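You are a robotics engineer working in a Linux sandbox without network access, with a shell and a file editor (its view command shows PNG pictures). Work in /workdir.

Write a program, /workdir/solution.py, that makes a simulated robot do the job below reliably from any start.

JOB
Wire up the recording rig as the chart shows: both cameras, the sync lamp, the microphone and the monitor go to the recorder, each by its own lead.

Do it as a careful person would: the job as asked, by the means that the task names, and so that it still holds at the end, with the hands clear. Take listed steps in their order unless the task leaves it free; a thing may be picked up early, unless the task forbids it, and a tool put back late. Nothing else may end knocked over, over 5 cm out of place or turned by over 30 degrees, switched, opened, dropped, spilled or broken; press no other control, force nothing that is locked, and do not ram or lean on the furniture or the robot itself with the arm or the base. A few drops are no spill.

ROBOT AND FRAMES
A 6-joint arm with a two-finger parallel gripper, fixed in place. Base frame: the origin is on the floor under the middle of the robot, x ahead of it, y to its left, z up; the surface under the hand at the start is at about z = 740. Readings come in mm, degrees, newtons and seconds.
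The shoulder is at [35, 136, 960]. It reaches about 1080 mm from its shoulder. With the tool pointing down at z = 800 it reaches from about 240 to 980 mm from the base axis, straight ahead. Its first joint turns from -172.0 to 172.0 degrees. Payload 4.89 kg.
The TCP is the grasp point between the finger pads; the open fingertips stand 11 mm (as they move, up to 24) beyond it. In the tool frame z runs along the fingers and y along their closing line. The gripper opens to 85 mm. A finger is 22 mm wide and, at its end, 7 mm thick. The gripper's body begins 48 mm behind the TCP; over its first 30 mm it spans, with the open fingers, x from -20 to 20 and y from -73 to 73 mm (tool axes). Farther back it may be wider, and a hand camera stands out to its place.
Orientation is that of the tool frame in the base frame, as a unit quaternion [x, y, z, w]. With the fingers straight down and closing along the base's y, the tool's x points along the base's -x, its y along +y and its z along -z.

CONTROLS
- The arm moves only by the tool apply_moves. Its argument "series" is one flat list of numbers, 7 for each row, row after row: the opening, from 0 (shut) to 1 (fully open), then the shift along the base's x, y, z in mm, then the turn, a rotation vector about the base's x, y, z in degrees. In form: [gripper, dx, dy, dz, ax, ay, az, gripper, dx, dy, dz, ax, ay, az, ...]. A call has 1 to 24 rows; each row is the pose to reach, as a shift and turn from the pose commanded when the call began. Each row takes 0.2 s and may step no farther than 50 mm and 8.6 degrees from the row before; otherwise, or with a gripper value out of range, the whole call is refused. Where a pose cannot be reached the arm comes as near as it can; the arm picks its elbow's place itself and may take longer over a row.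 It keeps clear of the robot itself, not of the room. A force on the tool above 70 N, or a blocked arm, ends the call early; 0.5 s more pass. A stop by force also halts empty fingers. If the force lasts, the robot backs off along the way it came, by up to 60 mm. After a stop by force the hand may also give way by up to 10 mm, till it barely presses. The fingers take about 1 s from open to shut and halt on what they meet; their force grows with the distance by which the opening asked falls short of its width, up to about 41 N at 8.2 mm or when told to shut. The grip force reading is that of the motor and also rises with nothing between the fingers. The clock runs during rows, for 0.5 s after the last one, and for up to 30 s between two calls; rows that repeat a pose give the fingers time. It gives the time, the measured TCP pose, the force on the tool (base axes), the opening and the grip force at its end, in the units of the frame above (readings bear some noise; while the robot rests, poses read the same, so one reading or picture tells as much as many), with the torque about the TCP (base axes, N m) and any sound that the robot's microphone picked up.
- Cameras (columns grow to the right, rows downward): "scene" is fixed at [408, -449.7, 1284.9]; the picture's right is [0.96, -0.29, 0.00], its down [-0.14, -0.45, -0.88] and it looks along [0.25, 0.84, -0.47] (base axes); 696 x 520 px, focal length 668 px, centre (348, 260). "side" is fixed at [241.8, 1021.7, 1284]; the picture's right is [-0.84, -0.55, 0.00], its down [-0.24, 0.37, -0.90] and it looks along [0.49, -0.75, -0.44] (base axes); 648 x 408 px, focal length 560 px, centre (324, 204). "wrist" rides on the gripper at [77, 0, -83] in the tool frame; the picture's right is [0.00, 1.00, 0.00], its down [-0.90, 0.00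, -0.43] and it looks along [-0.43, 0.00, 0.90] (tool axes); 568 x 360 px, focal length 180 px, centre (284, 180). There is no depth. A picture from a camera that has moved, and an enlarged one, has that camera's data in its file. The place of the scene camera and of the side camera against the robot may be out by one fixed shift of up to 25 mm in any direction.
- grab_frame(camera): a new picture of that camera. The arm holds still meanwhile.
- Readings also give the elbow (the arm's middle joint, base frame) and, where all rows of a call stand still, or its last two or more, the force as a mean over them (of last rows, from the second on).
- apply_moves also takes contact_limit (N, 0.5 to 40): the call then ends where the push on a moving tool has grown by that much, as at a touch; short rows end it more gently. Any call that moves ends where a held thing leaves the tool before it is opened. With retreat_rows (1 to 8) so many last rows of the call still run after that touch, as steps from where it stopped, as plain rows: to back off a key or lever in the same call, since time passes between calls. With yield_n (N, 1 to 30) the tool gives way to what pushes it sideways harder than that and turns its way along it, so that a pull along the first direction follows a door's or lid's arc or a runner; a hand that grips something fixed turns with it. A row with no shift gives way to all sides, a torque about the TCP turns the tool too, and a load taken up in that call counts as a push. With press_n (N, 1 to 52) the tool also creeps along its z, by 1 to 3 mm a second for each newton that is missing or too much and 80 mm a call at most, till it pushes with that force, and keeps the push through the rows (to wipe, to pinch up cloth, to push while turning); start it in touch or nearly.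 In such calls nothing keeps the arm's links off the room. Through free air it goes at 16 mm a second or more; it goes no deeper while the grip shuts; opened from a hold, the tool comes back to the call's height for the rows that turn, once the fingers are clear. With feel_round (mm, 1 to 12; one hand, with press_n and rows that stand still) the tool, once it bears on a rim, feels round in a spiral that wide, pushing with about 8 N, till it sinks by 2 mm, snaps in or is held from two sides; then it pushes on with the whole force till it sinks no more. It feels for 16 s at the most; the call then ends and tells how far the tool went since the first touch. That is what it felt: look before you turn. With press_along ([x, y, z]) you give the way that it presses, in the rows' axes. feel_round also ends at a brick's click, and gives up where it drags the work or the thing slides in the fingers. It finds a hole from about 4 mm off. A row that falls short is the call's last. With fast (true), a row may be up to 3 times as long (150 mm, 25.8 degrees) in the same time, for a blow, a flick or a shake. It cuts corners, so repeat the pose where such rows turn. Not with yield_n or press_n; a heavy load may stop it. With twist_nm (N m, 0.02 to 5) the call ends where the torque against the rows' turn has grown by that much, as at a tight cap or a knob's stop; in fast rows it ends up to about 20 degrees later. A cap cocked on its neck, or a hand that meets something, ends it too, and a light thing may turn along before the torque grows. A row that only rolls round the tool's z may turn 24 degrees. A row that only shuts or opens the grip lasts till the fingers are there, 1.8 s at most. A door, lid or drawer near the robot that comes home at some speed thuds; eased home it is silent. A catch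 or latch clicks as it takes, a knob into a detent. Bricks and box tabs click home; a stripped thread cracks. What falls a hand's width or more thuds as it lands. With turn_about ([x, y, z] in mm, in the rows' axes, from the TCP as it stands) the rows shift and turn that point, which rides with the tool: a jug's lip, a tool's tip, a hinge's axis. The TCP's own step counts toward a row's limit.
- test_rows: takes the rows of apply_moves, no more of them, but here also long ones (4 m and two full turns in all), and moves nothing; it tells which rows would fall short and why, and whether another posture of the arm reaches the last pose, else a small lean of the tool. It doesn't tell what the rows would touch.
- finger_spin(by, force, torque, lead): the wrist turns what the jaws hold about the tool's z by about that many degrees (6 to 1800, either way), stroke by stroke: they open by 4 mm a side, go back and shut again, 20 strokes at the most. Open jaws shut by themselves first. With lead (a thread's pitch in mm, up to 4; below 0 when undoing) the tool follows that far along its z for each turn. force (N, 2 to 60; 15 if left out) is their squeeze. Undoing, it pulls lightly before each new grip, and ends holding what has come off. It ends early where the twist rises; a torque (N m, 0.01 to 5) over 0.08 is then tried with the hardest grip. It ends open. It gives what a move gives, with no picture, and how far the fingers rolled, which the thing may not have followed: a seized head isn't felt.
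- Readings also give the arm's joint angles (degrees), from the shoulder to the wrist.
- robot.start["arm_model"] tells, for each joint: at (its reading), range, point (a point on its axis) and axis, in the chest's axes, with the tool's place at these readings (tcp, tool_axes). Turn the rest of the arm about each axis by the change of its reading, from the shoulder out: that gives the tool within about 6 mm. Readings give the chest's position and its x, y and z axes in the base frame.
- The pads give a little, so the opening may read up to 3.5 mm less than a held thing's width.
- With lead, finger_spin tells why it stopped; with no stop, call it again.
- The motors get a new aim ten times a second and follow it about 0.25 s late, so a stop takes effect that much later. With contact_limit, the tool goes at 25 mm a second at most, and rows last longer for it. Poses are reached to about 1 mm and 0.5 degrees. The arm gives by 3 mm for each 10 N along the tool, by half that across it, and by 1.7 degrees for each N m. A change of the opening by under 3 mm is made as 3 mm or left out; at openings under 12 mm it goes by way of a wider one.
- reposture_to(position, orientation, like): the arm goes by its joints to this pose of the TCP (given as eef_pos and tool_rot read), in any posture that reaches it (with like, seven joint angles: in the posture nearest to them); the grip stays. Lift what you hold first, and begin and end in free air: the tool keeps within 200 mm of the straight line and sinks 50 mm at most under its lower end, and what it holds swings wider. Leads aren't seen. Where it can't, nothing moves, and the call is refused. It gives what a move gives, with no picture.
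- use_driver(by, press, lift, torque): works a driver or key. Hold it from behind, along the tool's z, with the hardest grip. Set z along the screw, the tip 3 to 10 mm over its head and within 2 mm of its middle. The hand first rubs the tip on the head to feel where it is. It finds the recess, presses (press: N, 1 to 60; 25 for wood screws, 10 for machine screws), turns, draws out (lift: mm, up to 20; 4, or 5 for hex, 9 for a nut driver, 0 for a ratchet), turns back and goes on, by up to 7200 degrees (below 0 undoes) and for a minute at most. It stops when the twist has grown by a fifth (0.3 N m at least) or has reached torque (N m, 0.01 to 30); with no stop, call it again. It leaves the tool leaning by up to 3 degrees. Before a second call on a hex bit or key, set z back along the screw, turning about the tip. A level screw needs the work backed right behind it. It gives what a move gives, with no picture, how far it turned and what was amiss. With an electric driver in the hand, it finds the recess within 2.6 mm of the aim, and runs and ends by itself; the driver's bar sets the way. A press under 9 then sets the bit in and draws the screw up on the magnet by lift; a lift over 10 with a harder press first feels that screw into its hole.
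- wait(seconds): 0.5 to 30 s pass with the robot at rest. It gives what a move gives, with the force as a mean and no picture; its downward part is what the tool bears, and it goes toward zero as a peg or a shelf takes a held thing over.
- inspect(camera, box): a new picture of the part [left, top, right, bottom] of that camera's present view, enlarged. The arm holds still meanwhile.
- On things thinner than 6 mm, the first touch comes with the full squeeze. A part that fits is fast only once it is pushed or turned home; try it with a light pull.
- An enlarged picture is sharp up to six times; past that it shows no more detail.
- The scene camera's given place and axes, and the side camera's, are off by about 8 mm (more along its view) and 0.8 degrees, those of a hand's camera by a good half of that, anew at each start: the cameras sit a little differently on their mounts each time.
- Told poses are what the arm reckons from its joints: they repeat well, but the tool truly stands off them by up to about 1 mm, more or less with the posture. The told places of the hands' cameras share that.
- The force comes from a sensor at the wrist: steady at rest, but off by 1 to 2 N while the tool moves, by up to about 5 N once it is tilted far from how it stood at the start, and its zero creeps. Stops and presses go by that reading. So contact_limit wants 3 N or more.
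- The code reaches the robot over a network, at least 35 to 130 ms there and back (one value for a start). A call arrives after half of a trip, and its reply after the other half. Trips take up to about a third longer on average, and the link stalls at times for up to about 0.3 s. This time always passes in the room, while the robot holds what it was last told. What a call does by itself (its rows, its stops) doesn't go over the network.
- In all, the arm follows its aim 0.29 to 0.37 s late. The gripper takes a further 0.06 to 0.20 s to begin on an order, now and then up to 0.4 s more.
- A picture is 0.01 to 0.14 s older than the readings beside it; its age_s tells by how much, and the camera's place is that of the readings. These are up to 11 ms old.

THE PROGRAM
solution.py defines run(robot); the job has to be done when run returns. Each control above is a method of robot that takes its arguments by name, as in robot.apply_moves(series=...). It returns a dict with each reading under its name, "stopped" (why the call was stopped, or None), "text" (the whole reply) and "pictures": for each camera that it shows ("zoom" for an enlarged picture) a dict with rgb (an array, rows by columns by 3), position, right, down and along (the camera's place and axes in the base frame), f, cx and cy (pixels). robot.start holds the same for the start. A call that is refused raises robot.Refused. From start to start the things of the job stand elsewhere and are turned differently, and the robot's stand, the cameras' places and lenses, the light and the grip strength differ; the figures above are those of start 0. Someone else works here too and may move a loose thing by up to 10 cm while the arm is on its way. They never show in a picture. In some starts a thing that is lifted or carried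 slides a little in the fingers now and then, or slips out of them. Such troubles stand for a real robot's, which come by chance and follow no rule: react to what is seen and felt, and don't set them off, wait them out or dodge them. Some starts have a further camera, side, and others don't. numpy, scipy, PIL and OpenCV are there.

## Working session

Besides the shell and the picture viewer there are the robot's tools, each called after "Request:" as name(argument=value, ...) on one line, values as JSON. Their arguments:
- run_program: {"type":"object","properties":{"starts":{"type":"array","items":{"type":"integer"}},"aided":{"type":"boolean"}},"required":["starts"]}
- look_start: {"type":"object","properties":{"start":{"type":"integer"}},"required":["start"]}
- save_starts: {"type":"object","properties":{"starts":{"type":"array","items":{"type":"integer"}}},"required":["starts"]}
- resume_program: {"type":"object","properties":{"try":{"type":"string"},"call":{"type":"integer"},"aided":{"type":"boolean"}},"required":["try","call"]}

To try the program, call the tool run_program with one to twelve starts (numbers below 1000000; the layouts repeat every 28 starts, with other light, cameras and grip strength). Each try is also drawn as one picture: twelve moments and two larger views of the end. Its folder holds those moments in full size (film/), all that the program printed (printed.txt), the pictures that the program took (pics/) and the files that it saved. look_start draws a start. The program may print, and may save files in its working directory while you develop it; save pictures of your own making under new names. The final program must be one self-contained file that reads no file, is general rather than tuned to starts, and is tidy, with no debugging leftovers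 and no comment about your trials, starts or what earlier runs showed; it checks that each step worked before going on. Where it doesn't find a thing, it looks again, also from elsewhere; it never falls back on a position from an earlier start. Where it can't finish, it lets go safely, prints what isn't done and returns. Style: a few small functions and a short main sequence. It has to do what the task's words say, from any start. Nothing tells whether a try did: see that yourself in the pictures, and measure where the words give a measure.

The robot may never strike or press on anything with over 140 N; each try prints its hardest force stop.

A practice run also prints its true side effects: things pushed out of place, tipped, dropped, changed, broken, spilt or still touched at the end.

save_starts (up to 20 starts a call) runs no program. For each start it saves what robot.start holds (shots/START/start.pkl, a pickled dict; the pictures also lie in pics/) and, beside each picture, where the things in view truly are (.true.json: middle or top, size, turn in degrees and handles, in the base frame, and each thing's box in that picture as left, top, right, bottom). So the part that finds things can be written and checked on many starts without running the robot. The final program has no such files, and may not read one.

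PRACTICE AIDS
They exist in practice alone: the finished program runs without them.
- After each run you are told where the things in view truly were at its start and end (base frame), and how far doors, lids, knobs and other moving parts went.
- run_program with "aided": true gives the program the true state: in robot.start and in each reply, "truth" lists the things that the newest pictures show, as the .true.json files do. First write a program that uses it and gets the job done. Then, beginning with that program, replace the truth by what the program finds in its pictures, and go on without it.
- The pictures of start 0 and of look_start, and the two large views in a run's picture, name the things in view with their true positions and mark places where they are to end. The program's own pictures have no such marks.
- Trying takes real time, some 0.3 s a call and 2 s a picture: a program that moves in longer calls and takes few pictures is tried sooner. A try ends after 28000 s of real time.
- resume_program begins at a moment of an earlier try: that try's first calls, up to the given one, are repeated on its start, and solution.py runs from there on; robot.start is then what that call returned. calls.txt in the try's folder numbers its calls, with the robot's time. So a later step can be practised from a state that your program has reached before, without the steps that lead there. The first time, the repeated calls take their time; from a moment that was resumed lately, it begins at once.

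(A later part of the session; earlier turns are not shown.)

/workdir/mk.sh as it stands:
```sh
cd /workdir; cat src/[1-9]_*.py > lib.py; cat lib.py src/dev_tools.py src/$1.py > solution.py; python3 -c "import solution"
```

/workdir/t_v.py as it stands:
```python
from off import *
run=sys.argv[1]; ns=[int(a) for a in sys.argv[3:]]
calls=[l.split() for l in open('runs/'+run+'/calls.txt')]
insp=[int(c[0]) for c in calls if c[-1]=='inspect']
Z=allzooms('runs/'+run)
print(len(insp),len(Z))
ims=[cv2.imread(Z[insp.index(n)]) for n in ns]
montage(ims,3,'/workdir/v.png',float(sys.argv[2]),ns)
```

View /workdir/runs/028_start153/film.png

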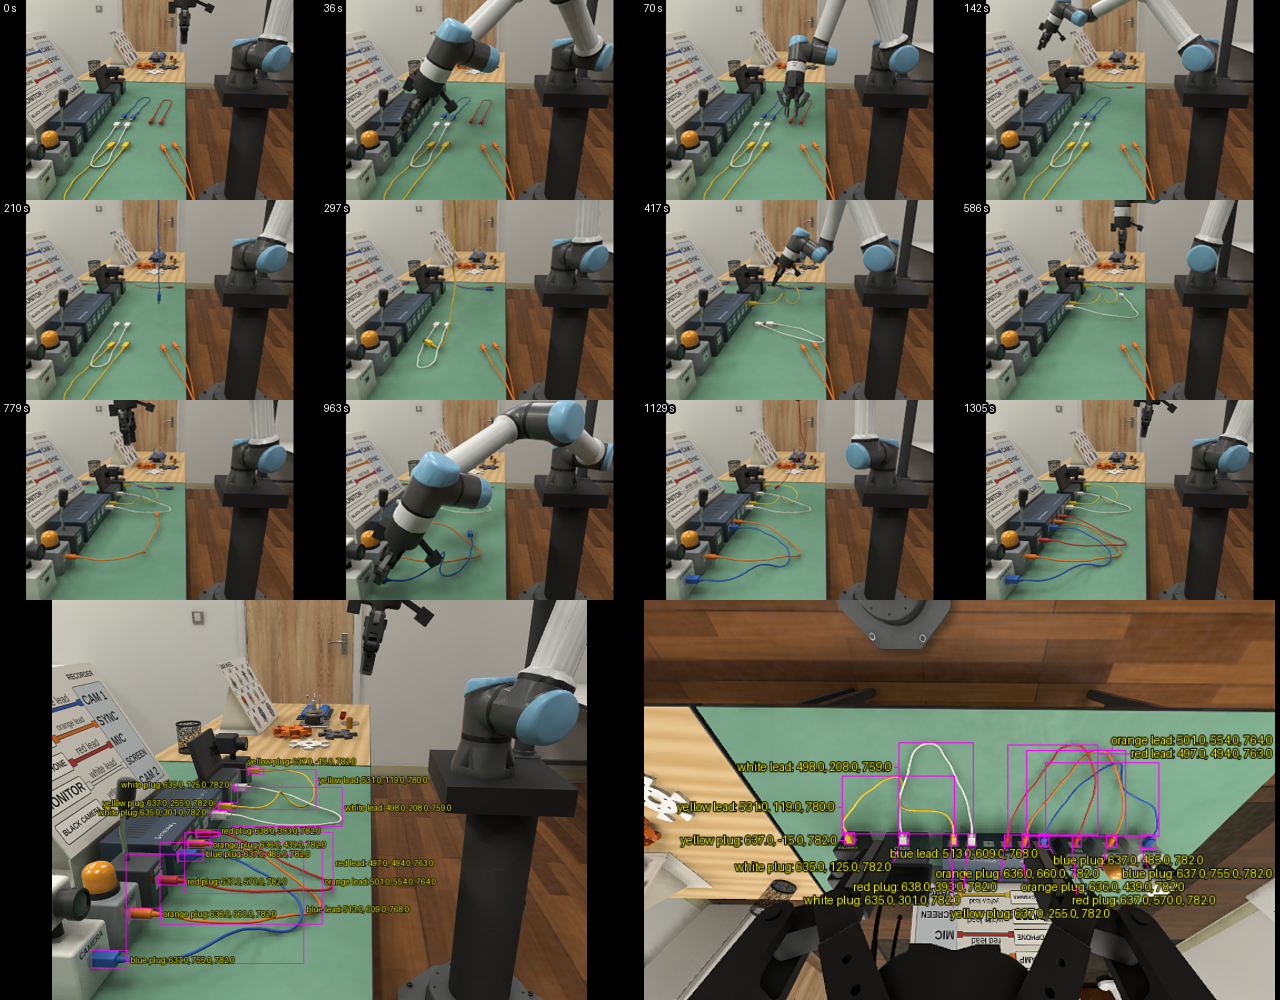

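```bash
cd /workdir; cp solution.py final_028.py; rm -rf src_v7; cp -r src src_v7; grep -n inspect runs/028_start153/calls.txt | tail -11; cat montage.py | head -30; python3 lg.py 021_start74 | grep -v "^ seen" | cut -c1-170 | head -90
```

```text
581:581 1249.7 s inspect
605:605 1285.4 s inspect
607:607 1287.2 s inspect
609:609 1288.9 s inspect
611:611 1290.7 s inspect
613:613 1292.4 s inspect
615:615 1294.2 s inspect
617:617 1296.1 s inspect
619:619 1297.9 s inspect
621:621 1299.8 s inspect
623:623 1302.0 s inspect
import sys, cv2, numpy as np
def montage(ims, cols, out, scale=1.0, labels=None):
    ims=[cv2.resize(i,None,fx=scale,fy=scale,interpolation=cv2.INTER_AREA if scale<1 else cv2.INTER_CUBIC) for i in ims]
    h=max(i.shape[0] for i in ims); w=max(i.shape[1] for i in ims)
    rows=(len(ims)+cols-1)//cols
    M=np.zeros((rows*h,cols*w,3),np.uint8)
    for k,i in enumerate(ims):
        if i.ndim==2: i=np.dstack([i]*3)
        r,c=divmod(k,cols); M[r*h:r*h+i.shape[0],c*w:c*w+i.shape[1]]=i
        if labels is not None: cv2.putText(M,str(labels[k]),(c*w+4,r*h+16),0,0.55,(0,255,255),2)
    cv2.imwrite(out,M)
if __name__=='__main__':
    out,cols,scale=sys.argv[1],int(sys.argv[2]),float(sys.argv[3])
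    fs=sys.argv[4:]
    montage([cv2.imread(f) for f in fs],cols,out,scale,[f[-28:] for f in fs])
rig [700.7 420 740] 0.1 slack -7
 free [orange, red] {b/r: 3, o/y: 65, o/w: 77, r/b: 37, y/o: 32, y/w: 40, w/o: 38, w/y: 24}
red PARK ['microphone', 'MIC'] t 56.9 map00
 look 0.83 [68.1 12.7 6.5] [100 0 0] | refit 0.77 [68 12.8 6.2] [100 -1 0]
 short 0.3 | grip 12.8
 lanes -500 -510 | draped at [265 -500 0] 0
 free [blue] {b/o: 10, b/w: 45, o/b: 1, o/y: 51, o/w: 18, y/o: 29, y/w: 39, w/b: 12, w/o: 42, w/y: 31}
blue PARK ['white camera', 'CAM 1'] t 162.8 map01
 look 0.83 [47.1 -38.9 6.5] [-43 0 0] | refit 0.66 [47.6 -39.1 6.1] [-43 0 1]
 short 0.5 | grip 16.0
 lanes -540 -478 | draped at [265 -540 0] 0
 free [orange] {o/y: 49, o/w: 84, y/o: 31, y/w: 31, w/o: 34, w/y: 30}
orange PARK ['sync lamp', 'SYNC'] t 262.3 map02
 look 0.83 [230.2 -2.8 6.5] [-102 0 0] | refit 0.7 [230.4 -2 6.1] [-102 -1 0]
 short 0.5 | grip 12.8
 lanes -500 -543 | draped at [265 -500 0] 0
 free [yellow, white] {y/w: 344, w/y: 294}
white ['monitor', 'SCREEN'] t 366.7 map03
 look 0.82 [96.8 1.6 6.5] [-40 0 0] | refit 0.75 [97.1 1.6 6.3] [-40 0 0]
 short 0.0 | grip 20.0 | draped at [190 -359 0] 0 | held 0.64 [0.2 0.3 0.2] [0.1 0.5 0] | push..3.5:14(1) 0.1:8(2)S
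 free [white] {y/w: 130, w/y: 66}
white PARK ['monitor'] t 493.8 map04
 look 0.83 [182.3 -350.1 6.5] [-72 0 0] | refit 0.7 [182.7 -349.9 6.5] [-72 0 1]
 short 9.5
 FAILED something lies under the fingers G [191.2 -328 35.9]
 free [white] {y/w: 146, w/y: 57}
white PARK ['monitor'] t 546.9 map05
 look 0.46 [189.1 -331.5 6.5] [109 0 0]
 look 0.29 [230.8 -130.7 6.5] [-127 0 0] COVERED
 EVENT 568.8 [648.1, 351.5, 802.4] heard: pop
 unplugged SCREEN 20.0 True | held 0.57 [0.4 0.6 0.5] [0.3 0 0]
 lanes -445 -510 | draped at [265 -445 0] 0
 free [yellow] {}
yellow ['black camera', 'CAM 2'] t 650.0 map06
 look 0.49 [212.7 -463.6 6.5] [179 0 0]
 look 0.74 [216 -439 6.5] [173 0 0] | refit 0.7 [216.2 -439.1 7.7] [173 1 1]
 short 12.1
 FAILED something lies under the fingers G [194.8 -441.9 40]
 free [yellow] {}
yellow ['black camera', 'CAM 2'] t 719.1 map07
 look 0.43 [78.5 -454.5 6.5] [-2 0 0]
 look 0.5 [213.6 -462.4 6.5] [180 0 0]
 look 0.33 [81.9 -454.6 6.5] [-4 0 0]
 look 0.51 [213.6 -462.7 6.5] [180 0 0]
 FAILED neither a plug nor the cord is to be got at None [207.9 -466.1 233.1]
 free [yellow] {}
yellow ['black camera', 'CAM 2'] t 767.4 map08
 look 0.44 [78.7 -454.3 6.5] [-2 0 0]
 look 0.5 [213.5 -462.7 6.5] [180 0 0]
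 look 0.39 [81.7 -454.3 6.5] [-3 0 0]
 look 0.5 [213.7 -462.7 6.5] [180 0 0]
 FAILED neither a plug nor the cord is to be got at None [208 -465.5 233.5]
 free [yellow] {}
yellow ['black camera', 'CAM 2'] t 815.6 map09
 look 0.39 [81.3 -454.5 6.5] [-3 0 0]
 look 0.49 [213.4 -462.4 6.5] [179 0 0]
 look 0.38 [81.4 -454.2 6.5] [-3 0 0]
 look 0.49 [213.6 -462.7 6.5] [180 0 0]
 FAILED neither a plug nor the cord is to be got at None [209.8 -465.5 233.4]
 free [yellow] {}
yellow ['black camera', 'CAM 2'] t 864.0 map10
 look 0.37 [81.6 -454.4 6.5] [-4 0 0]
 look 0.49 [213.8 -462.3 6.5] [179 0 0]
 look 0.42 [79.3 -454.6 6.5] [-3 0 0]
 look 0.48 [213.8 -462.5 6.5] [179 0 0]
 FAILED neither a plug nor the cord is to be got at None [209 -465.1 234.1]
 free [yellow] {}
yellow ['black camera', 'CAM 2'] t 912.5 map11
 look 0.37 [81.2 -454.5 6.5] [-3 0 0]
 look 0.49 [213.6 -462.4 6.5] [179 0 0]
 look 0.39 [81.4 -454.3 6.5] [-3 0 0]
 look 0.51 [213.9 -462.6 6.5] [179 0 0]
 FAILED neither a plug nor the cord is to be got at None [208 -464.8 233.5]
 free [yellow] {}
yellow ['black camera', 'CAM 2'] t 961.4 map12
 look 0.35 [82.3 -454.4 6.5] [-4 0 0]
 look 0.49 [213.9 -462.5 6.5] [180 0 0]
 look 0.34 [83 -454.2 6.5] [-4 0 0]
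 look 0.51 [213.6 -462.5 6.5] [179 0 0]
 FAILED neither a plug nor the cord is to be got at None [211.1 -465.3 232.6]
 free [yellow] {}
yellow ['black camera', 'CAM 2'] t 1010.2 map13
 look 0.36 [82.1 -454.3 6.5] [-3 0 0]
 look 0.49 [213.8 -462.2 6.5] [180 0 0]
 look 0.38 [82.6 -454.6 6.5] [-4 0 0]
 look 0.5 [213.7 -462.6 6.5] [180 0 0]
 FAILED neither a plug nor the cord is to be got at None [207 -465.3 233.6]
 free [yellow] {}
yellow ['black camera', 'CAM 2'] t 1058.9 map14
 look 0.37 [82.6 -454.5 6.5] [-4 0 0]
```

```bash
cd /workdir; python3 t_v.py 028_start153 0.6 605 607 609; cp v.png v1.png; python3 montage.py v2.png 3 0.45 runs/021_start74/map0{0,1,2,3,4,5,6,7}.png runs/021_start74/map25.png; ls runs | grep -E "start(18|46|74)$"
```

```text
110 110
005_start18
017_start18
018_start18
021_start74
```

View /workdir/v1.png

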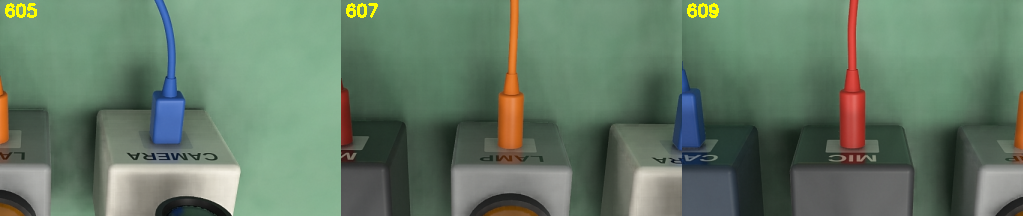

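View /workdir/v2.png

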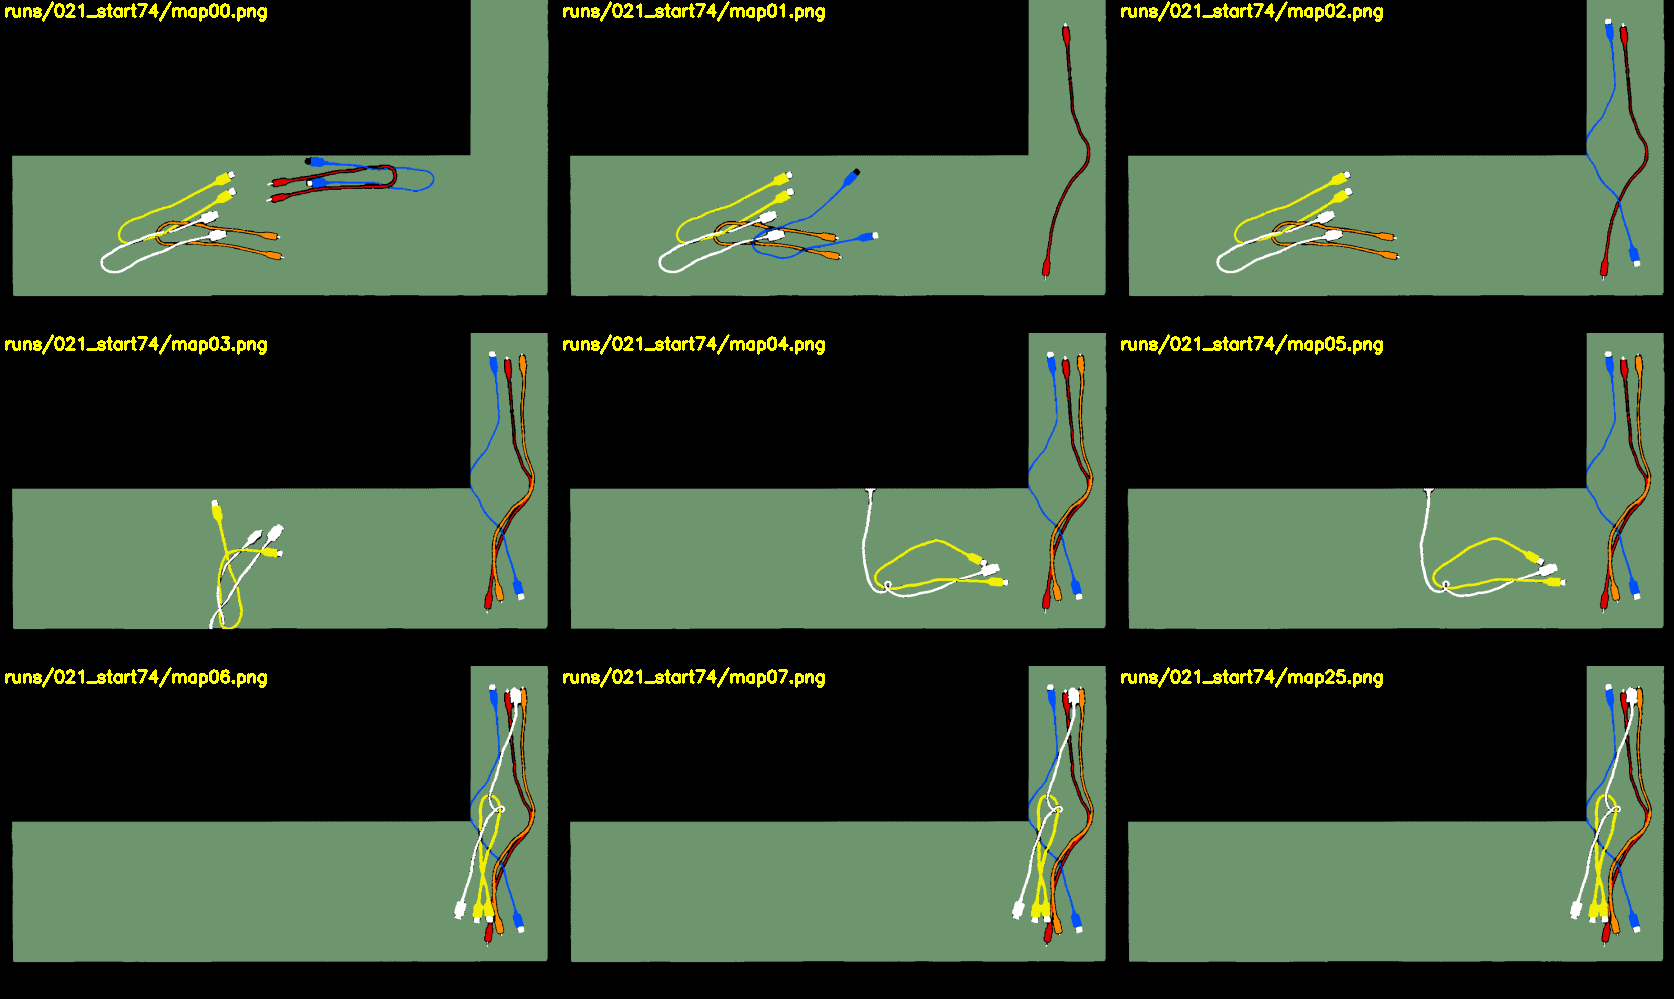

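```bash
cd /workdir; sh mk.sh none; tail -3 solution.py
```

```text
def run(robot):
    try: main_run(robot)
    except Done: pass
```

Request:
run_program(starts=[158,186,214,142,144,145,146,148,149,151,155,160])

```text
start 158: the program ran to its end; ended at 1743 s after 816 calls; force stops 0; side effects: none; picture: runs/029_start158/film.png
truly, at the start (base frame, mm): blue lead middle [648.0, 190.0, 743.0]; blue plug middle [632.0, 335.0, 746.0], turned 3.0 degrees; blue plug middle [678.0, 338.0, 746.0], turned -4.0 degrees; orange lead middle [514.0, 579.0, 743.0]; orange plug middle [472.0, 432.0, 746.0], turned 168.0 degrees; orange plug middle [516.0, 440.0, 746.0], turned 170.0 degrees; red lead middle [639.0, 277.0, 744.0]; red plug middle [599.0, 424.0, 746.0], turned 14.0 degrees; red plug middle [634.0, 421.0, 746.0], turned 10.0 degrees; white lead middle [490.0, 707.0, 745.0]; white plug middle [516.0, 561.0, 747.0], turned -169.0 degrees; white plug middle [555.0, 578.0, 747.0], turned -160.0 degrees; yellow lead middle [558.0, 671.0, 744.0]; yellow plug middle [603.0, 538.0, 746.0], turned -150.0 degrees; yellow plug middle [642.0, 541.0, 746.0], turned -155.0 degrees; wiring chart middle [937.0, 363.0, 903.0], turned -90.0 degrees
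truly, at the end (base frame, mm): blue lead middle [559.0, 675.0, 759.0]; blue plug middle [687.0, 805.0, 782.0], turned -90.0 degrees; blue plug middle [687.0, 535.0, 782.0], turned -90.0 degrees; orange lead middle [555.0, 596.0, 757.0]; orange plug middle [686.0, 710.0, 782.0], turned -91.0 degrees; orange plug middle [685.0, 489.0, 782.0], turned -90.0 degrees; red lead middle [580.0, 535.0, 779.0]; red plug middle [688.0, 443.0, 782.0], turned 90.0 degrees; red plug middle [688.0, 620.0, 782.0], turned -90.0 degrees; white lead middle [553.0, 257.0, 758.0]; white plug middle [685.0, 351.0, 782.0], turned -90.0 degrees; white plug middle [685.0, 175.0, 782.0], turned 90.0 degrees; yellow lead middle [569.0, 170.0, 774.0]; yellow plug middle [686.0, 305.0, 782.0], turned -90.0 degrees; yellow plug middle [687.0, 35.0, 782.0], turned 90.0 degrees
white lead: the hand was stopped on its way
All ten plugs are home.

start 186: the program ran to its end; ended at 1644 s after 717 calls; force stops 0; side effects: rr yellow lead a is still touched; picture: runs/029_start186/film.png
truly, at the start (base frame, mm): blue lead middle [648.0, 190.0, 743.0]; blue plug middle [632.0, 335.0, 746.0], turned 3.0 degrees; blue plug middle [678.0, 338.0, 746.0], turned -4.0 degrees; orange lead middle [514.0, 579.0, 743.0]; orange plug middle [472.0, 432.0, 746.0], turned 168.0 degrees; orange plug middle [516.0, 440.0, 746.0], turned 170.0 degrees; red lead middle [639.0, 277.0, 744.0]; red plug middle [599.0, 424.0, 746.0], turned 14.0 degrees; red plug middle [634.0, 421.0, 746.0], turned 10.0 degrees; white lead middle [490.0, 707.0, 745.0]; white plug middle [516.0, 561.0, 747.0], turned -169.0 degrees; white plug middle [555.0, 578.0, 747.0], turned -160.0 degrees;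 yellow lead middle [558.0, 671.0, 744.0]; yellow plug middle [603.0, 538.0, 746.0], turned -150.0 degrees; yellow plug middle [642.0, 541.0, 746.0], turned -155.0 degrees
truly, at the end (base frame, mm): blue lead middle [715.0, -103.0, 744.0]; blue plug middle [471.0, -27.0, 746.0], turned 81.0 degrees; blue plug middle [971.0, -120.0, 747.0], turned -89.0 degrees; orange lead middle [593.0, 264.0, 746.0]; orange plug middle [594.0, 110.0, 749.0], turned -35.0 degrees; orange plug middle [455.0, 225.0, 747.0], turned -123.0 degrees; red lead middle [721.0, -61.0, 743.0]; red plug middle [970.0, -90.0, 747.0], turned -88.0 degrees; red plug middle [471.0, -89.0, 747.0], turned 93.0 degrees; white lead middle [490.0, 285.0, 756.0]; white plug middle [682.0, 351.0, 782.0], turned -90.0 degrees; white plug middle [480.0, 366.0, 747.0], turned -80.0 degrees; yellow lead middle [562.0, 171.0, 762.0]; yellow plug middle [643.0, 305.0, 811.0], turned -90.0 degrees; yellow plug middle [540.0, 174.0, 748.0], turned -103.0 degrees; wiring chart middle [937.0, 363.0, 903.0], turned -90.0 degrees
orange lead: the hand was stopped on its way
orange lead: the plug does not lie where and as it seemed to
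yellow lead: the plug does not lie where and as it seemed to
yellow lead: the plug does not lie where and as it seemed to

start 214: the program ran to its end; ended at 1392 s after 665 calls; force stops 0; side effects: none; picture: runs/029_start214/film.png
truly, at the start (base frame, mm): blue lead middle [648.0, 190.0, 743.0]; blue plug middle [632.0, 335.0, 746.0], turned 3.0 degrees; blue plug middle [678.0, 338.0, 746.0], turned -4.0 degrees; orange lead middle [514.0, 579.0, 743.0]; orange plug middle [472.0, 432.0, 746.0], turned 168.0 degrees; orange plug middle [516.0, 440.0, 746.0], turned 170.0 degrees; red lead middle [639.0, 277.0, 744.0]; red plug middle [599.0, 424.0, 746.0], turned 14.0 degrees; red plug middle [634.0, 421.0, 746.0], turned 10.0 degrees; white lead middle [490.0, 707.0, 745.0]; white plug middle [516.0, 561.0, 747.0], turned -169.0 degrees; white plug middle [555.0, 578.0, 747.0], turned -160.0 degrees; yellow lead middle [558.0, 671.0, 744.0]; yellow plug middle [603.0, 538.0, 746.0], turned -150.0 degrees; yellow plug middle [642.0, 541.0, 746.0], turned -155.0 degrees
truly, at the end (base frame, mm): blue lead middle [558.0, 666.0, 757.0]; blue plug middle [687.0, 804.0, 782.0], turned -87.0 degrees; blue plug middle [687.0, 535.0, 782.0], turned -90.0 degrees; orange lead middle [560.0, 605.0, 756.0]; orange plug middle [686.0, 710.0, 782.0], turned -90.0 degrees; orange plug middle [685.0, 489.0, 781.0], turned -90.0 degrees; red lead middle [564.0, 561.0, 775.0]; red plug middle [687.0, 443.0, 782.0], turned -90.0 degrees; red plug middle [688.0, 620.0, 782.0], turned -89.0 degrees; white lead middle [568.0, 287.0, 770.0]; white plug middle [685.0, 175.0, 782.0], turned -91.0 degrees; white plug middle [685.0, 350.0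, 782.0], turned 93.0 degrees; yellow lead middle [570.0, 166.0, 760.0]; yellow plug middle [686.0, 305.0, 782.0], turned -90.0 degrees; yellow plug middle [687.0, 35.0, 782.0], turned -90.0 degrees
All ten plugs are home.

start 142: the program ran to its end; ended at 1318 s after 619 calls; force stops 0; side effects: none; picture: runs/029_start142/film.png
truly, at the start (base frame, mm): blue lead middle [546.0, 168.0, 743.0]; blue plug middle [598.0, 307.0, 746.0], turned -28.0 degrees; blue plug middle [633.0, 288.0, 746.0], turned -28.0 degrees; orange lead middle [453.0, 498.0, 743.0]; orange plug middle [500.0, 369.0, 746.0], turned -165.0 degrees; orange plug middle [539.0, 379.0, 746.0], turned -165.0 degrees; red lead middle [463.0, 134.0, 743.0]; red plug middle [495.0, 280.0, 746.0], turned -20.0 degrees; red plug middle [532.0, 266.0, 746.0], turned -20.0 degrees; white lead middle [517.0, 616.0, 743.0]; white plug middle [488.0, 472.0, 746.0], turned 176.0 degrees; white plug middle [528.0, 470.0, 746.0], turned 176.0 degrees; yellow lead middle [658.0, 600.0, 743.0]; yellow plug middle [614.0, 463.0, 746.0], turned 161.0 degrees; yellow plug middle [652.0, 449.0, 746.0], turned 161.0 degrees
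truly, at the end (base frame, mm): blue lead middle [559.0, 621.0, 757.0]; blue plug middle [687.0, 755.0, 782.0], turned -89.0 degrees; blue plug middle [687.0, 485.0, 782.0], turned -90.0 degrees; orange lead middle [557.0, 534.0, 756.0]; orange plug middle [684.0, 439.0, 782.0], turned -89.0 degrees; orange plug middle [685.0, 660.0, 782.0], turned -90.0 degrees; red lead middle [562.0, 474.0, 759.0]; red plug middle [688.0, 393.0, 782.0], turned -90.0 degrees; red plug middle [687.0, 570.0, 782.0], turned -90.0 degrees; white lead middle [548.0, 204.0, 757.0]; white plug middle [685.0, 125.0, 782.0], turned -90.0 degrees; white plug middle [684.0, 301.0, 782.0], turned -89.0 degrees; yellow lead middle [573.0, 121.0, 771.0]; yellow plug middle [687.0, 255.0, 782.0], turned -89.0 degrees; yellow plug middle [687.0, -15.0, 782.0], turned 90.0 degrees
All ten plugs are home.

start 144: the program ran to its end; ended at 1564 s after 751 calls; force stops 0; side effects: none; picture: runs/029_start144/film.png
truly, at the start (base frame, mm): blue lead middle [584.0, 96.0, 743.0]; blue plug middle [547.0, 240.0, 746.0], turned 7.0 degrees; blue plug middle [586.0, 245.0, 746.0], turned 7.0 degrees; orange lead middle [447.0, 488.0, 743.0]; orange plug middle [429.0, 356.0, 746.0], turned 158.0 degrees; orange plug middle [467.0, 341.0, 746.0], turned 158.0 degrees; red lead middle [513.0, 230.0, 743.0]; red plug middle [563.0, 360.0, 746.0], turned -14.0 degrees; red plug middle [602.0, 351.0, 746.0], turned -14.0 degrees; white lead middle [412.0, 574.0, 743.0]; white plug middle [408.0, 427.0, 746.0], turned -174.0 degrees; white plug middle [448.0, 432.0, 746.0], turned -174.0 degrees; yellow lead middle [613.0, 579.0, 743.0]; yellow plug middle [551.0, 457.0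, 746.0], turned 142.0 degrees; yellow plug middle [582.0, 432.0, 746.0], turned 142.0 degrees
truly, at the end (base frame, mm): blue lead middle [517.0, 618.0, 768.0]; blue plug middle [637.0, 485.0, 782.0], turned 90.0 degrees; blue plug middle [637.0, 755.0, 782.0], turned -90.0 degrees; orange lead middle [526.0, 553.0, 757.0]; orange plug middle [636.0, 660.0, 782.0], turned -90.0 degrees; orange plug middle [635.0, 439.0, 782.0], turned -90.0 degrees; red lead middle [521.0, 491.0, 764.0]; red plug middle [638.0, 393.0, 782.0], turned -90.0 degrees; red plug middle [637.0, 570.0, 782.0], turned -90.0 degrees; white lead middle [497.0, 210.0, 758.0]; white plug middle [635.0, 125.0, 782.0], turned -89.0 degrees; white plug middle [635.0, 301.0, 782.0], turned -90.0 degrees; yellow lead middle [529.0, 126.0, 767.0]; yellow plug middle [637.0, 254.0, 782.0], turned -88.0 degrees; yellow plug middle [637.0, -15.0, 781.0], turned 90.0 degrees
orange lead: something lies under the fingers
All ten plugs are home.

start 145: the program ran to its end; ended at 1300 s after 624 calls; force stops 0; side effects: none; picture: runs/029_start145/film.png
truly, at the start (base frame, mm): blue lead middle [616.0, 76.0, 743.0]; blue plug middle [589.0, 222.0, 746.0], turned 3.0 degrees; blue plug middle [629.0, 224.0, 746.0], turned 3.0 degrees; orange lead middle [531.0, 499.0, 743.0]; orange plug middle [525.0, 353.0, 746.0], turned -175.0 degrees; orange plug middle [565.0, 357.0, 746.0], turned -175.0 degrees; red lead middle [460.0, 54.0, 743.0]; red plug middle [510.0, 194.0, 746.0], turned -27.0 degrees; red plug middle [546.0, 176.0, 746.0], turned -27.0 degrees; white lead middle [459.0, 541.0, 743.0]; white plug middle [449.0, 395.0, 746.0], turned -176.0 degrees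; white plug middle [489.0, 398.0, 746.0], turned -176.0 degrees; yellow lead middle [654.0, 474.0, 743.0]; yellow plug middle [609.0, 337.0, 746.0], turned 160.0 degrees; yellow plug middle [647.0, 323.0, 746.0], turned 160.0 degrees; wiring chart middle [948.0, 203.0, 903.0], turned -87.0 degrees
truly, at the end (base frame, mm): blue lead middle [559.0, 575.0, 757.0]; blue plug middle [688.0, 705.0, 782.0], turned -90.0 degrees; blue plug middle [687.0, 435.0, 782.0], turned -90.0 degrees; orange lead middle [552.0, 502.0, 756.0]; orange plug middle [685.0, 389.0, 781.0], turned -90.0 degrees; orange plug middle [686.0, 610.0, 782.0], turned -90.0 degrees; red lead middle [548.0, 439.0, 759.0]; red plug middle [688.0, 520.0, 782.0], turned -90.0 degrees; red plug middle [688.0, 343.0, 782.0], turned -90.0 degrees; white lead middle [548.0, 155.0, 756.0]; white plug middle [685.0, 75.0, 782.0], turned -89.0 degrees; white plug middle [684.0, 250.0, 782.0], turned -88.0 degrees; yellow lead middle [573.0, 70.0, 771.0]; yellow plug middle [686.0, 205.0, 782.0], turned -89.0 degrees; yellow plug middle [687.0, -65.0, 782.0], turned 91.0 degrees
All ten plugs are home.

start 146: the program ran to its end; ended at 1397 s after 678 calls; force stops 0; side effects: none; picture: runs/029_start146/film.png
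truly, at the start (base frame, mm): blue lead middle [662.0, 111.0, 744.0]; blue plug middle [616.0, 246.0, 746.0], turned 22.0 degrees; blue plug middle [653.0, 261.0, 746.0], turned 22.0 degrees; orange lead middle [557.0, 501.0, 743.0]; orange plug middle [557.0, 355.0, 746.0], turned -175.0 degrees; orange plug middle [597.0, 359.0, 746.0], turned -171.0 degrees; red lead middle [612.0, 98.0, 743.0]; red plug middle [523.0, 218.0, 746.0], turned 29.0 degrees; red plug middle [558.0, 237.0, 746.0], turned 29.0 degrees; white lead middle [471.0, 514.0, 743.0]; white plug middle [447.0, 369.0, 746.0], turned 170.0 degrees; white plug middle [487.0, 369.0, 746.0], turned -175.0 degrees; yellow lead middle [630.0, 588.0, 743.0]; yellow plug middle [627.0, 440.0, 746.0], turned -173.0 degrees; yellow plug middle [667.0, 444.0, 746.0], turned -173.0 degrees
truly, at the end (base frame, mm): blue lead middle [572.0, 628.0, 759.0]; blue plug middle [687.0, 485.0, 782.0], turned -90.0 degrees; blue plug middle [687.0, 755.0, 782.0], turned -90.0 degrees; orange lead middle [552.0, 552.0, 755.0]; orange plug middle [685.0, 439.0, 782.0], turned -91.0 degrees; orange plug middle [686.0, 660.0, 782.0], turned -90.0 degrees; red lead middle [548.0, 485.0, 758.0]; red plug middle [688.0, 570.0, 782.0], turned -90.0 degrees; red plug middle [688.0, 393.0, 782.0], turned -90.0 degrees; white lead middle [548.0, 205.0, 756.0]; white plug middle [685.0, 125.0, 781.0], turned -90.0 degrees; white plug middle [685.0, 300.0, 782.0], turned -88.0 degrees; yellow lead middle [586.0, 121.0, 779.0]; yellow plug middle [687.0, 255.0, 783.0], turned -91.0 degrees; yellow plug middle [687.0, -15.0, 782.0], turned 90.0 degrees
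red lead: something lies under the fingers
All ten plugs are home.

start 148: the program ran to its end; ended at 1583 s after 713 calls; force stops 0; side effects: none; picture: runs/029_start148/film.png
truly, at the start (base frame, mm): blue lead middle [671.0, 69.0, 743.0]; blue plug middle [677.0, 218.0, 746.0], turned -10.0 degrees; blue plug middle [716.0, 211.0, 746.0], turned -10.0 degrees; orange lead middle [620.0, 447.0, 747.0]; orange plug middle [571.0, 311.0, 746.0], turned 172.0 degrees; orange plug middle [611.0, 305.0, 746.0], turned 172.0 degrees; red lead middle [571.0, -18.0, 743.0]; red plug middle [642.0, 114.0, 746.0], turned -36.0 degrees; red plug middle [674.0, 89.0, 747.0], turned -37.0 degrees; white lead middle [586.0, 529.0, 743.0]; white plug middle [592.0, 383.0, 746.0], turned -170.0 degrees; white plug middle [631.0, 390.0, 746.0], turned -170.0 degrees; yellow lead middle [756.0, 493.0, 743.0]; yellow plug middle [730.0, 347.0, 746.0], turned 178.0 degrees; yellow plug middle [770.0, 346.0, 746.0], turned 178.0 degrees
truly, at the end (base frame, mm): blue lead middle [658.0, 521.0, 757.0]; blue plug middle [787.0, 655.0, 782.0], turned -89.0 degrees; blue plug middle [787.0, 385.0, 782.0], turned -90.0 degrees; orange lead middle [658.0, 433.0, 771.0]; orange plug middle [786.0, 560.0, 782.0], turned -90.0 degrees; orange plug middle [785.0, 339.0, 782.0], turned 90.0 degrees; red lead middle [649.0, 399.0, 759.0]; red plug middle [787.0, 470.0, 782.0], turned -89.0 degrees; red plug middle [788.0, 293.0, 782.0], turned -90.0 degrees; white lead middle [647.0, 116.0, 757.0]; white plug middle [785.0, 25.0, 782.0], turned -90.0 degrees; white plug middle [785.0, 201.0, 782.0], turned -90.0 degrees; yellow lead middle [668.0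, 17.0, 768.0]; yellow plug middle [787.0, 155.0, 782.0], turned -90.0 degrees; yellow plug middle [787.0, -115.0, 782.0], turned 90.0 degrees
All ten plugs are home.

start 149: the program ran to its end; ended at 1296 s after 613 calls; force stops 0; side effects: none; picture: runs/029_start149/film.png
truly, at the start (base frame, mm): blue lead middle [595.0, 185.0, 743.0]; blue plug middle [564.0, 326.0, 746.0], turned 14.0 degrees; blue plug middle [603.0, 335.0, 746.0], turned 14.0 degrees; orange lead middle [380.0, 530.0, 743.0]; orange plug middle [446.0, 399.0, 746.0], turned -145.0 degrees; orange plug middle [479.0, 422.0, 746.0], turned -145.0 degrees; red lead middle [528.0, 314.0, 743.0]; red plug middle [558.0, 426.0, 746.0], turned 22.0 degrees; red plug middle [595.0, 441.0, 746.0], turned 22.0 degrees; white lead middle [487.0, 684.0, 743.0]; white plug middle [447.0, 544.0, 746.0], turned 172.0 degrees; white plug middle [486.0, 538.0, 746.0], turned 172.0 degrees; yellow lead middle [606.0, 698.0, 743.0]; yellow plug middle [580.0, 552.0, 746.0], turned 178.0 degrees; yellow plug middle [620.0, 550.0, 746.0], turned 178.0 degrees; wiring chart middle [892.0, 401.0, 903.0], turned -89.0 degrees
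truly, at the end (base frame, mm): blue lead middle [509.0, 676.0, 757.0]; blue plug middle [637.0, 805.0, 782.0], turned -89.0 degrees; blue plug middle [637.0, 535.0, 782.0], turned -90.0 degrees; orange lead middle [502.0, 601.0, 756.0]; orange plug middle [635.0, 489.0, 782.0], turned -91.0 degrees; orange plug middle [635.0, 710.0, 782.0], turned -90.0 degrees; red lead middle [566.0, 601.0, 764.0]; red plug middle [638.0, 443.0, 782.0], turned -90.0 degrees; red plug middle [638.0, 620.0, 782.0], turned -90.0 degrees; white lead middle [498.0, 256.0, 756.0]; white plug middle [634.0, 175.0, 782.0], turned -89.0 degrees; white plug middle [635.0, 351.0, 782.0], turned -89.0 degrees; yellow lead middle [520.0, 171.0, 769.0]; yellow plug middle [637.0, 305.0, 782.0], turned -90.0 degrees; yellow plug middle [637.0, 35.0, 782.0], turned 90.0 degrees
All ten plugs are home.

start 151: the program ran to its end; ended at 1335 s after 634 calls; force stops 0; side effects: none; picture: runs/029_start151/film.png
truly, at the start (base frame, mm): blue lead middle [626.0, 129.0, 743.0]; blue plug middle [588.0, 263.0, 746.0], turned 24.0 degrees; blue plug middle [624.0, 280.0, 746.0], turned 24.0 degrees; orange lead middle [422.0, 586.0, 743.0]; orange plug middle [425.0, 440.0, 746.0], turned -171.0 degrees; orange plug middle [464.0, 446.0, 746.0], turned -171.0 degrees; red lead middle [423.0, 122.0, 743.0]; red plug middle [459.0, 267.0, 746.0], turned -22.0 degrees; red plug middle [496.0, 252.0, 746.0], turned -22.0 degrees; white lead middle [509.0, 553.0, 743.0]; white plug middle [560.0, 424.0, 746.0], turned -163.0 degrees; white plug middle [598.0, 435.0, 746.0], turned -163.0 degrees; yellow lead middle [595.0, 704.0, 743.0]; yellow plug middle [523.0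, 574.0, 746.0], turned 159.0 degrees; yellow plug middle [560.0, 560.0, 746.0], turned 159.0 degrees
truly, at the end (base frame, mm): blue lead middle [529.0, 691.0, 755.0]; blue plug middle [637.0, 535.0, 782.0], turned -90.0 degrees; blue plug middle [638.0, 805.0, 782.0], turned -90.0 degrees; orange lead middle [502.0, 601.0, 756.0]; orange plug middle [635.0, 489.0, 781.0], turned -90.0 degrees; orange plug middle [636.0, 710.0, 782.0], turned -90.0 degrees; red lead middle [542.0, 542.0, 773.0]; red plug middle [638.0, 443.0, 782.0], turned 90.0 degrees; red plug middle [638.0, 620.0, 782.0], turned -90.0 degrees; white lead middle [546.0, 220.0, 757.0]; white plug middle [635.0, 351.0, 782.0], turned -91.0 degrees; white plug middle [635.0, 175.0, 782.0], turned -91.0 degrees; yellow lead middle [508.0, 172.0, 757.0]; yellow plug middle [637.0, 35.0, 782.0], turned -90.0 degrees; yellow plug middle [636.0, 305.0, 781.0], turned -91.0 degrees
All ten plugs are home.

start 155: the program ran to its end; ended at 1332 s after 619 calls; force stops 0; side effects: none; picture: runs/029_start155/film.png
truly, at the start (base frame, mm): blue lead middle [604.0, 42.0, 743.0]; blue plug middle [585.0, 189.0, 746.0], turned 0.0 degrees; blue plug middle [625.0, 188.0, 746.0], turned 0.0 degrees; orange lead middle [384.0, 537.0, 743.0]; orange plug middle [375.0, 390.0, 746.0], turned -176.0 degrees; orange plug middle [415.0, 393.0, 746.0], turned -176.0 degrees; red lead middle [473.0, 62.0, 743.0]; red plug middle [470.0, 211.0, 746.0], turned -7.0 degrees; red plug middle [510.0, 206.0, 746.0], turned -7.0 degrees; white lead middle [464.0, 690.0, 743.0]; white plug middle [477.0, 544.0, 746.0], turned -167.0 degrees; white plug middle [516.0, 553.0, 746.0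], turned -167.0 degrees; yellow lead middle [550.0, 531.0, 743.0]; yellow plug middle [513.0, 386.0, 746.0], turned 176.0 degrees; yellow plug middle [552.0, 383.0, 746.0], turned 176.0 degrees
truly, at the end (base frame, mm): blue lead middle [519.0, 613.0, 760.0]; blue plug middle [637.0, 485.0, 782.0], turned 90.0 degrees; blue plug middle [637.0, 755.0, 782.0], turned -90.0 degrees; orange lead middle [529.0, 531.0, 756.0]; orange plug middle [636.0, 660.0, 781.0], turned -90.0 degrees; orange plug middle [636.0, 439.0, 782.0], turned -90.0 degrees; red lead middle [526.0, 499.0, 774.0]; red plug middle [637.0, 393.0, 782.0], turned 90.0 degrees; red plug middle [638.0, 570.0, 782.0], turned -90.0 degrees; white lead middle [498.0, 207.0, 756.0]; white plug middle [635.0, 125.0, 782.0], turned -90.0 degrees; white plug middle [635.0, 301.0, 782.0], turned -89.0 degrees; yellow lead middle [508.0, 124.0, 757.0]; yellow plug middle [637.0, -15.0, 781.0], turned -90.0 degrees; yellow plug middle [637.0, 255.0, 781.0], turned -89.0 degrees
All ten plugs are home.

start 160: the program ran to its end; ended at 1362 s after 611 calls; force stops 0; side effects: none; picture: runs/029_start160/film.png
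truly, at the start (base frame, mm): blue lead middle [560.0, 93.0, 743.0]; blue plug middle [564.0, 241.0, 746.0], turned -9.0 degrees; blue plug middle [603.0, 235.0, 746.0], turned -9.0 degrees; orange lead middle [412.0, 510.0, 743.0]; orange plug middle [448.0, 369.0, 746.0], turned -161.0 degrees; orange plug middle [486.0, 382.0, 746.0], turned -161.0 degrees; red lead middle [401.0, 105.0, 743.0]; red plug middle [470.0, 238.0, 746.0], turned -35.0 degrees; red plug middle [503.0, 215.0, 746.0], turned -35.0 degrees; white lead middle [463.0, 673.0, 743.0]; white plug middle [440.0, 529.0, 746.0], turned 179.0 degrees; white plug middle [480.0, 528.0, 746.0], turned 179.0 degrees; yellow lead middle [589.0, 532.0, 743.0]; yellow plug middle [541.0, 392.0, 746.0], turned 169.0 degrees; yellow plug middle [580.0, 384.0, 746.0], turned 169.0 degrees
truly, at the end (base frame, mm): blue lead middle [519.0, 624.0, 760.0]; blue plug middle [637.0, 485.0, 782.0], turned -90.0 degrees; blue plug middle [637.0, 755.0, 782.0], turned -90.0 degrees; orange lead middle [508.0, 541.0, 775.0]; orange plug middle [635.0, 660.0, 783.0], turned -90.0 degrees; orange plug middle [635.0, 439.0, 782.0], turned 90.0 degrees; red lead middle [499.0, 500.0, 761.0]; red plug middle [638.0, 570.0, 782.0], turned -90.0 degrees; red plug middle [638.0, 393.0, 782.0], turned -90.0 degrees; white lead middle [542.0, 213.0, 764.0]; white plug middle [635.0, 301.0, 782.0], turned -90.0 degrees; white plug middle [635.0, 125.0, 782.0], turned 89.0 degrees; yellow lead middle [546.0, 129.0, 780.0]; yellow plug middle [637.0, 255.0, 782.0], turned -90.0 degrees; yellow plug middle [637.0, -15.0, 782.0], turned 89.0 degrees
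All ten plugs are home.
```

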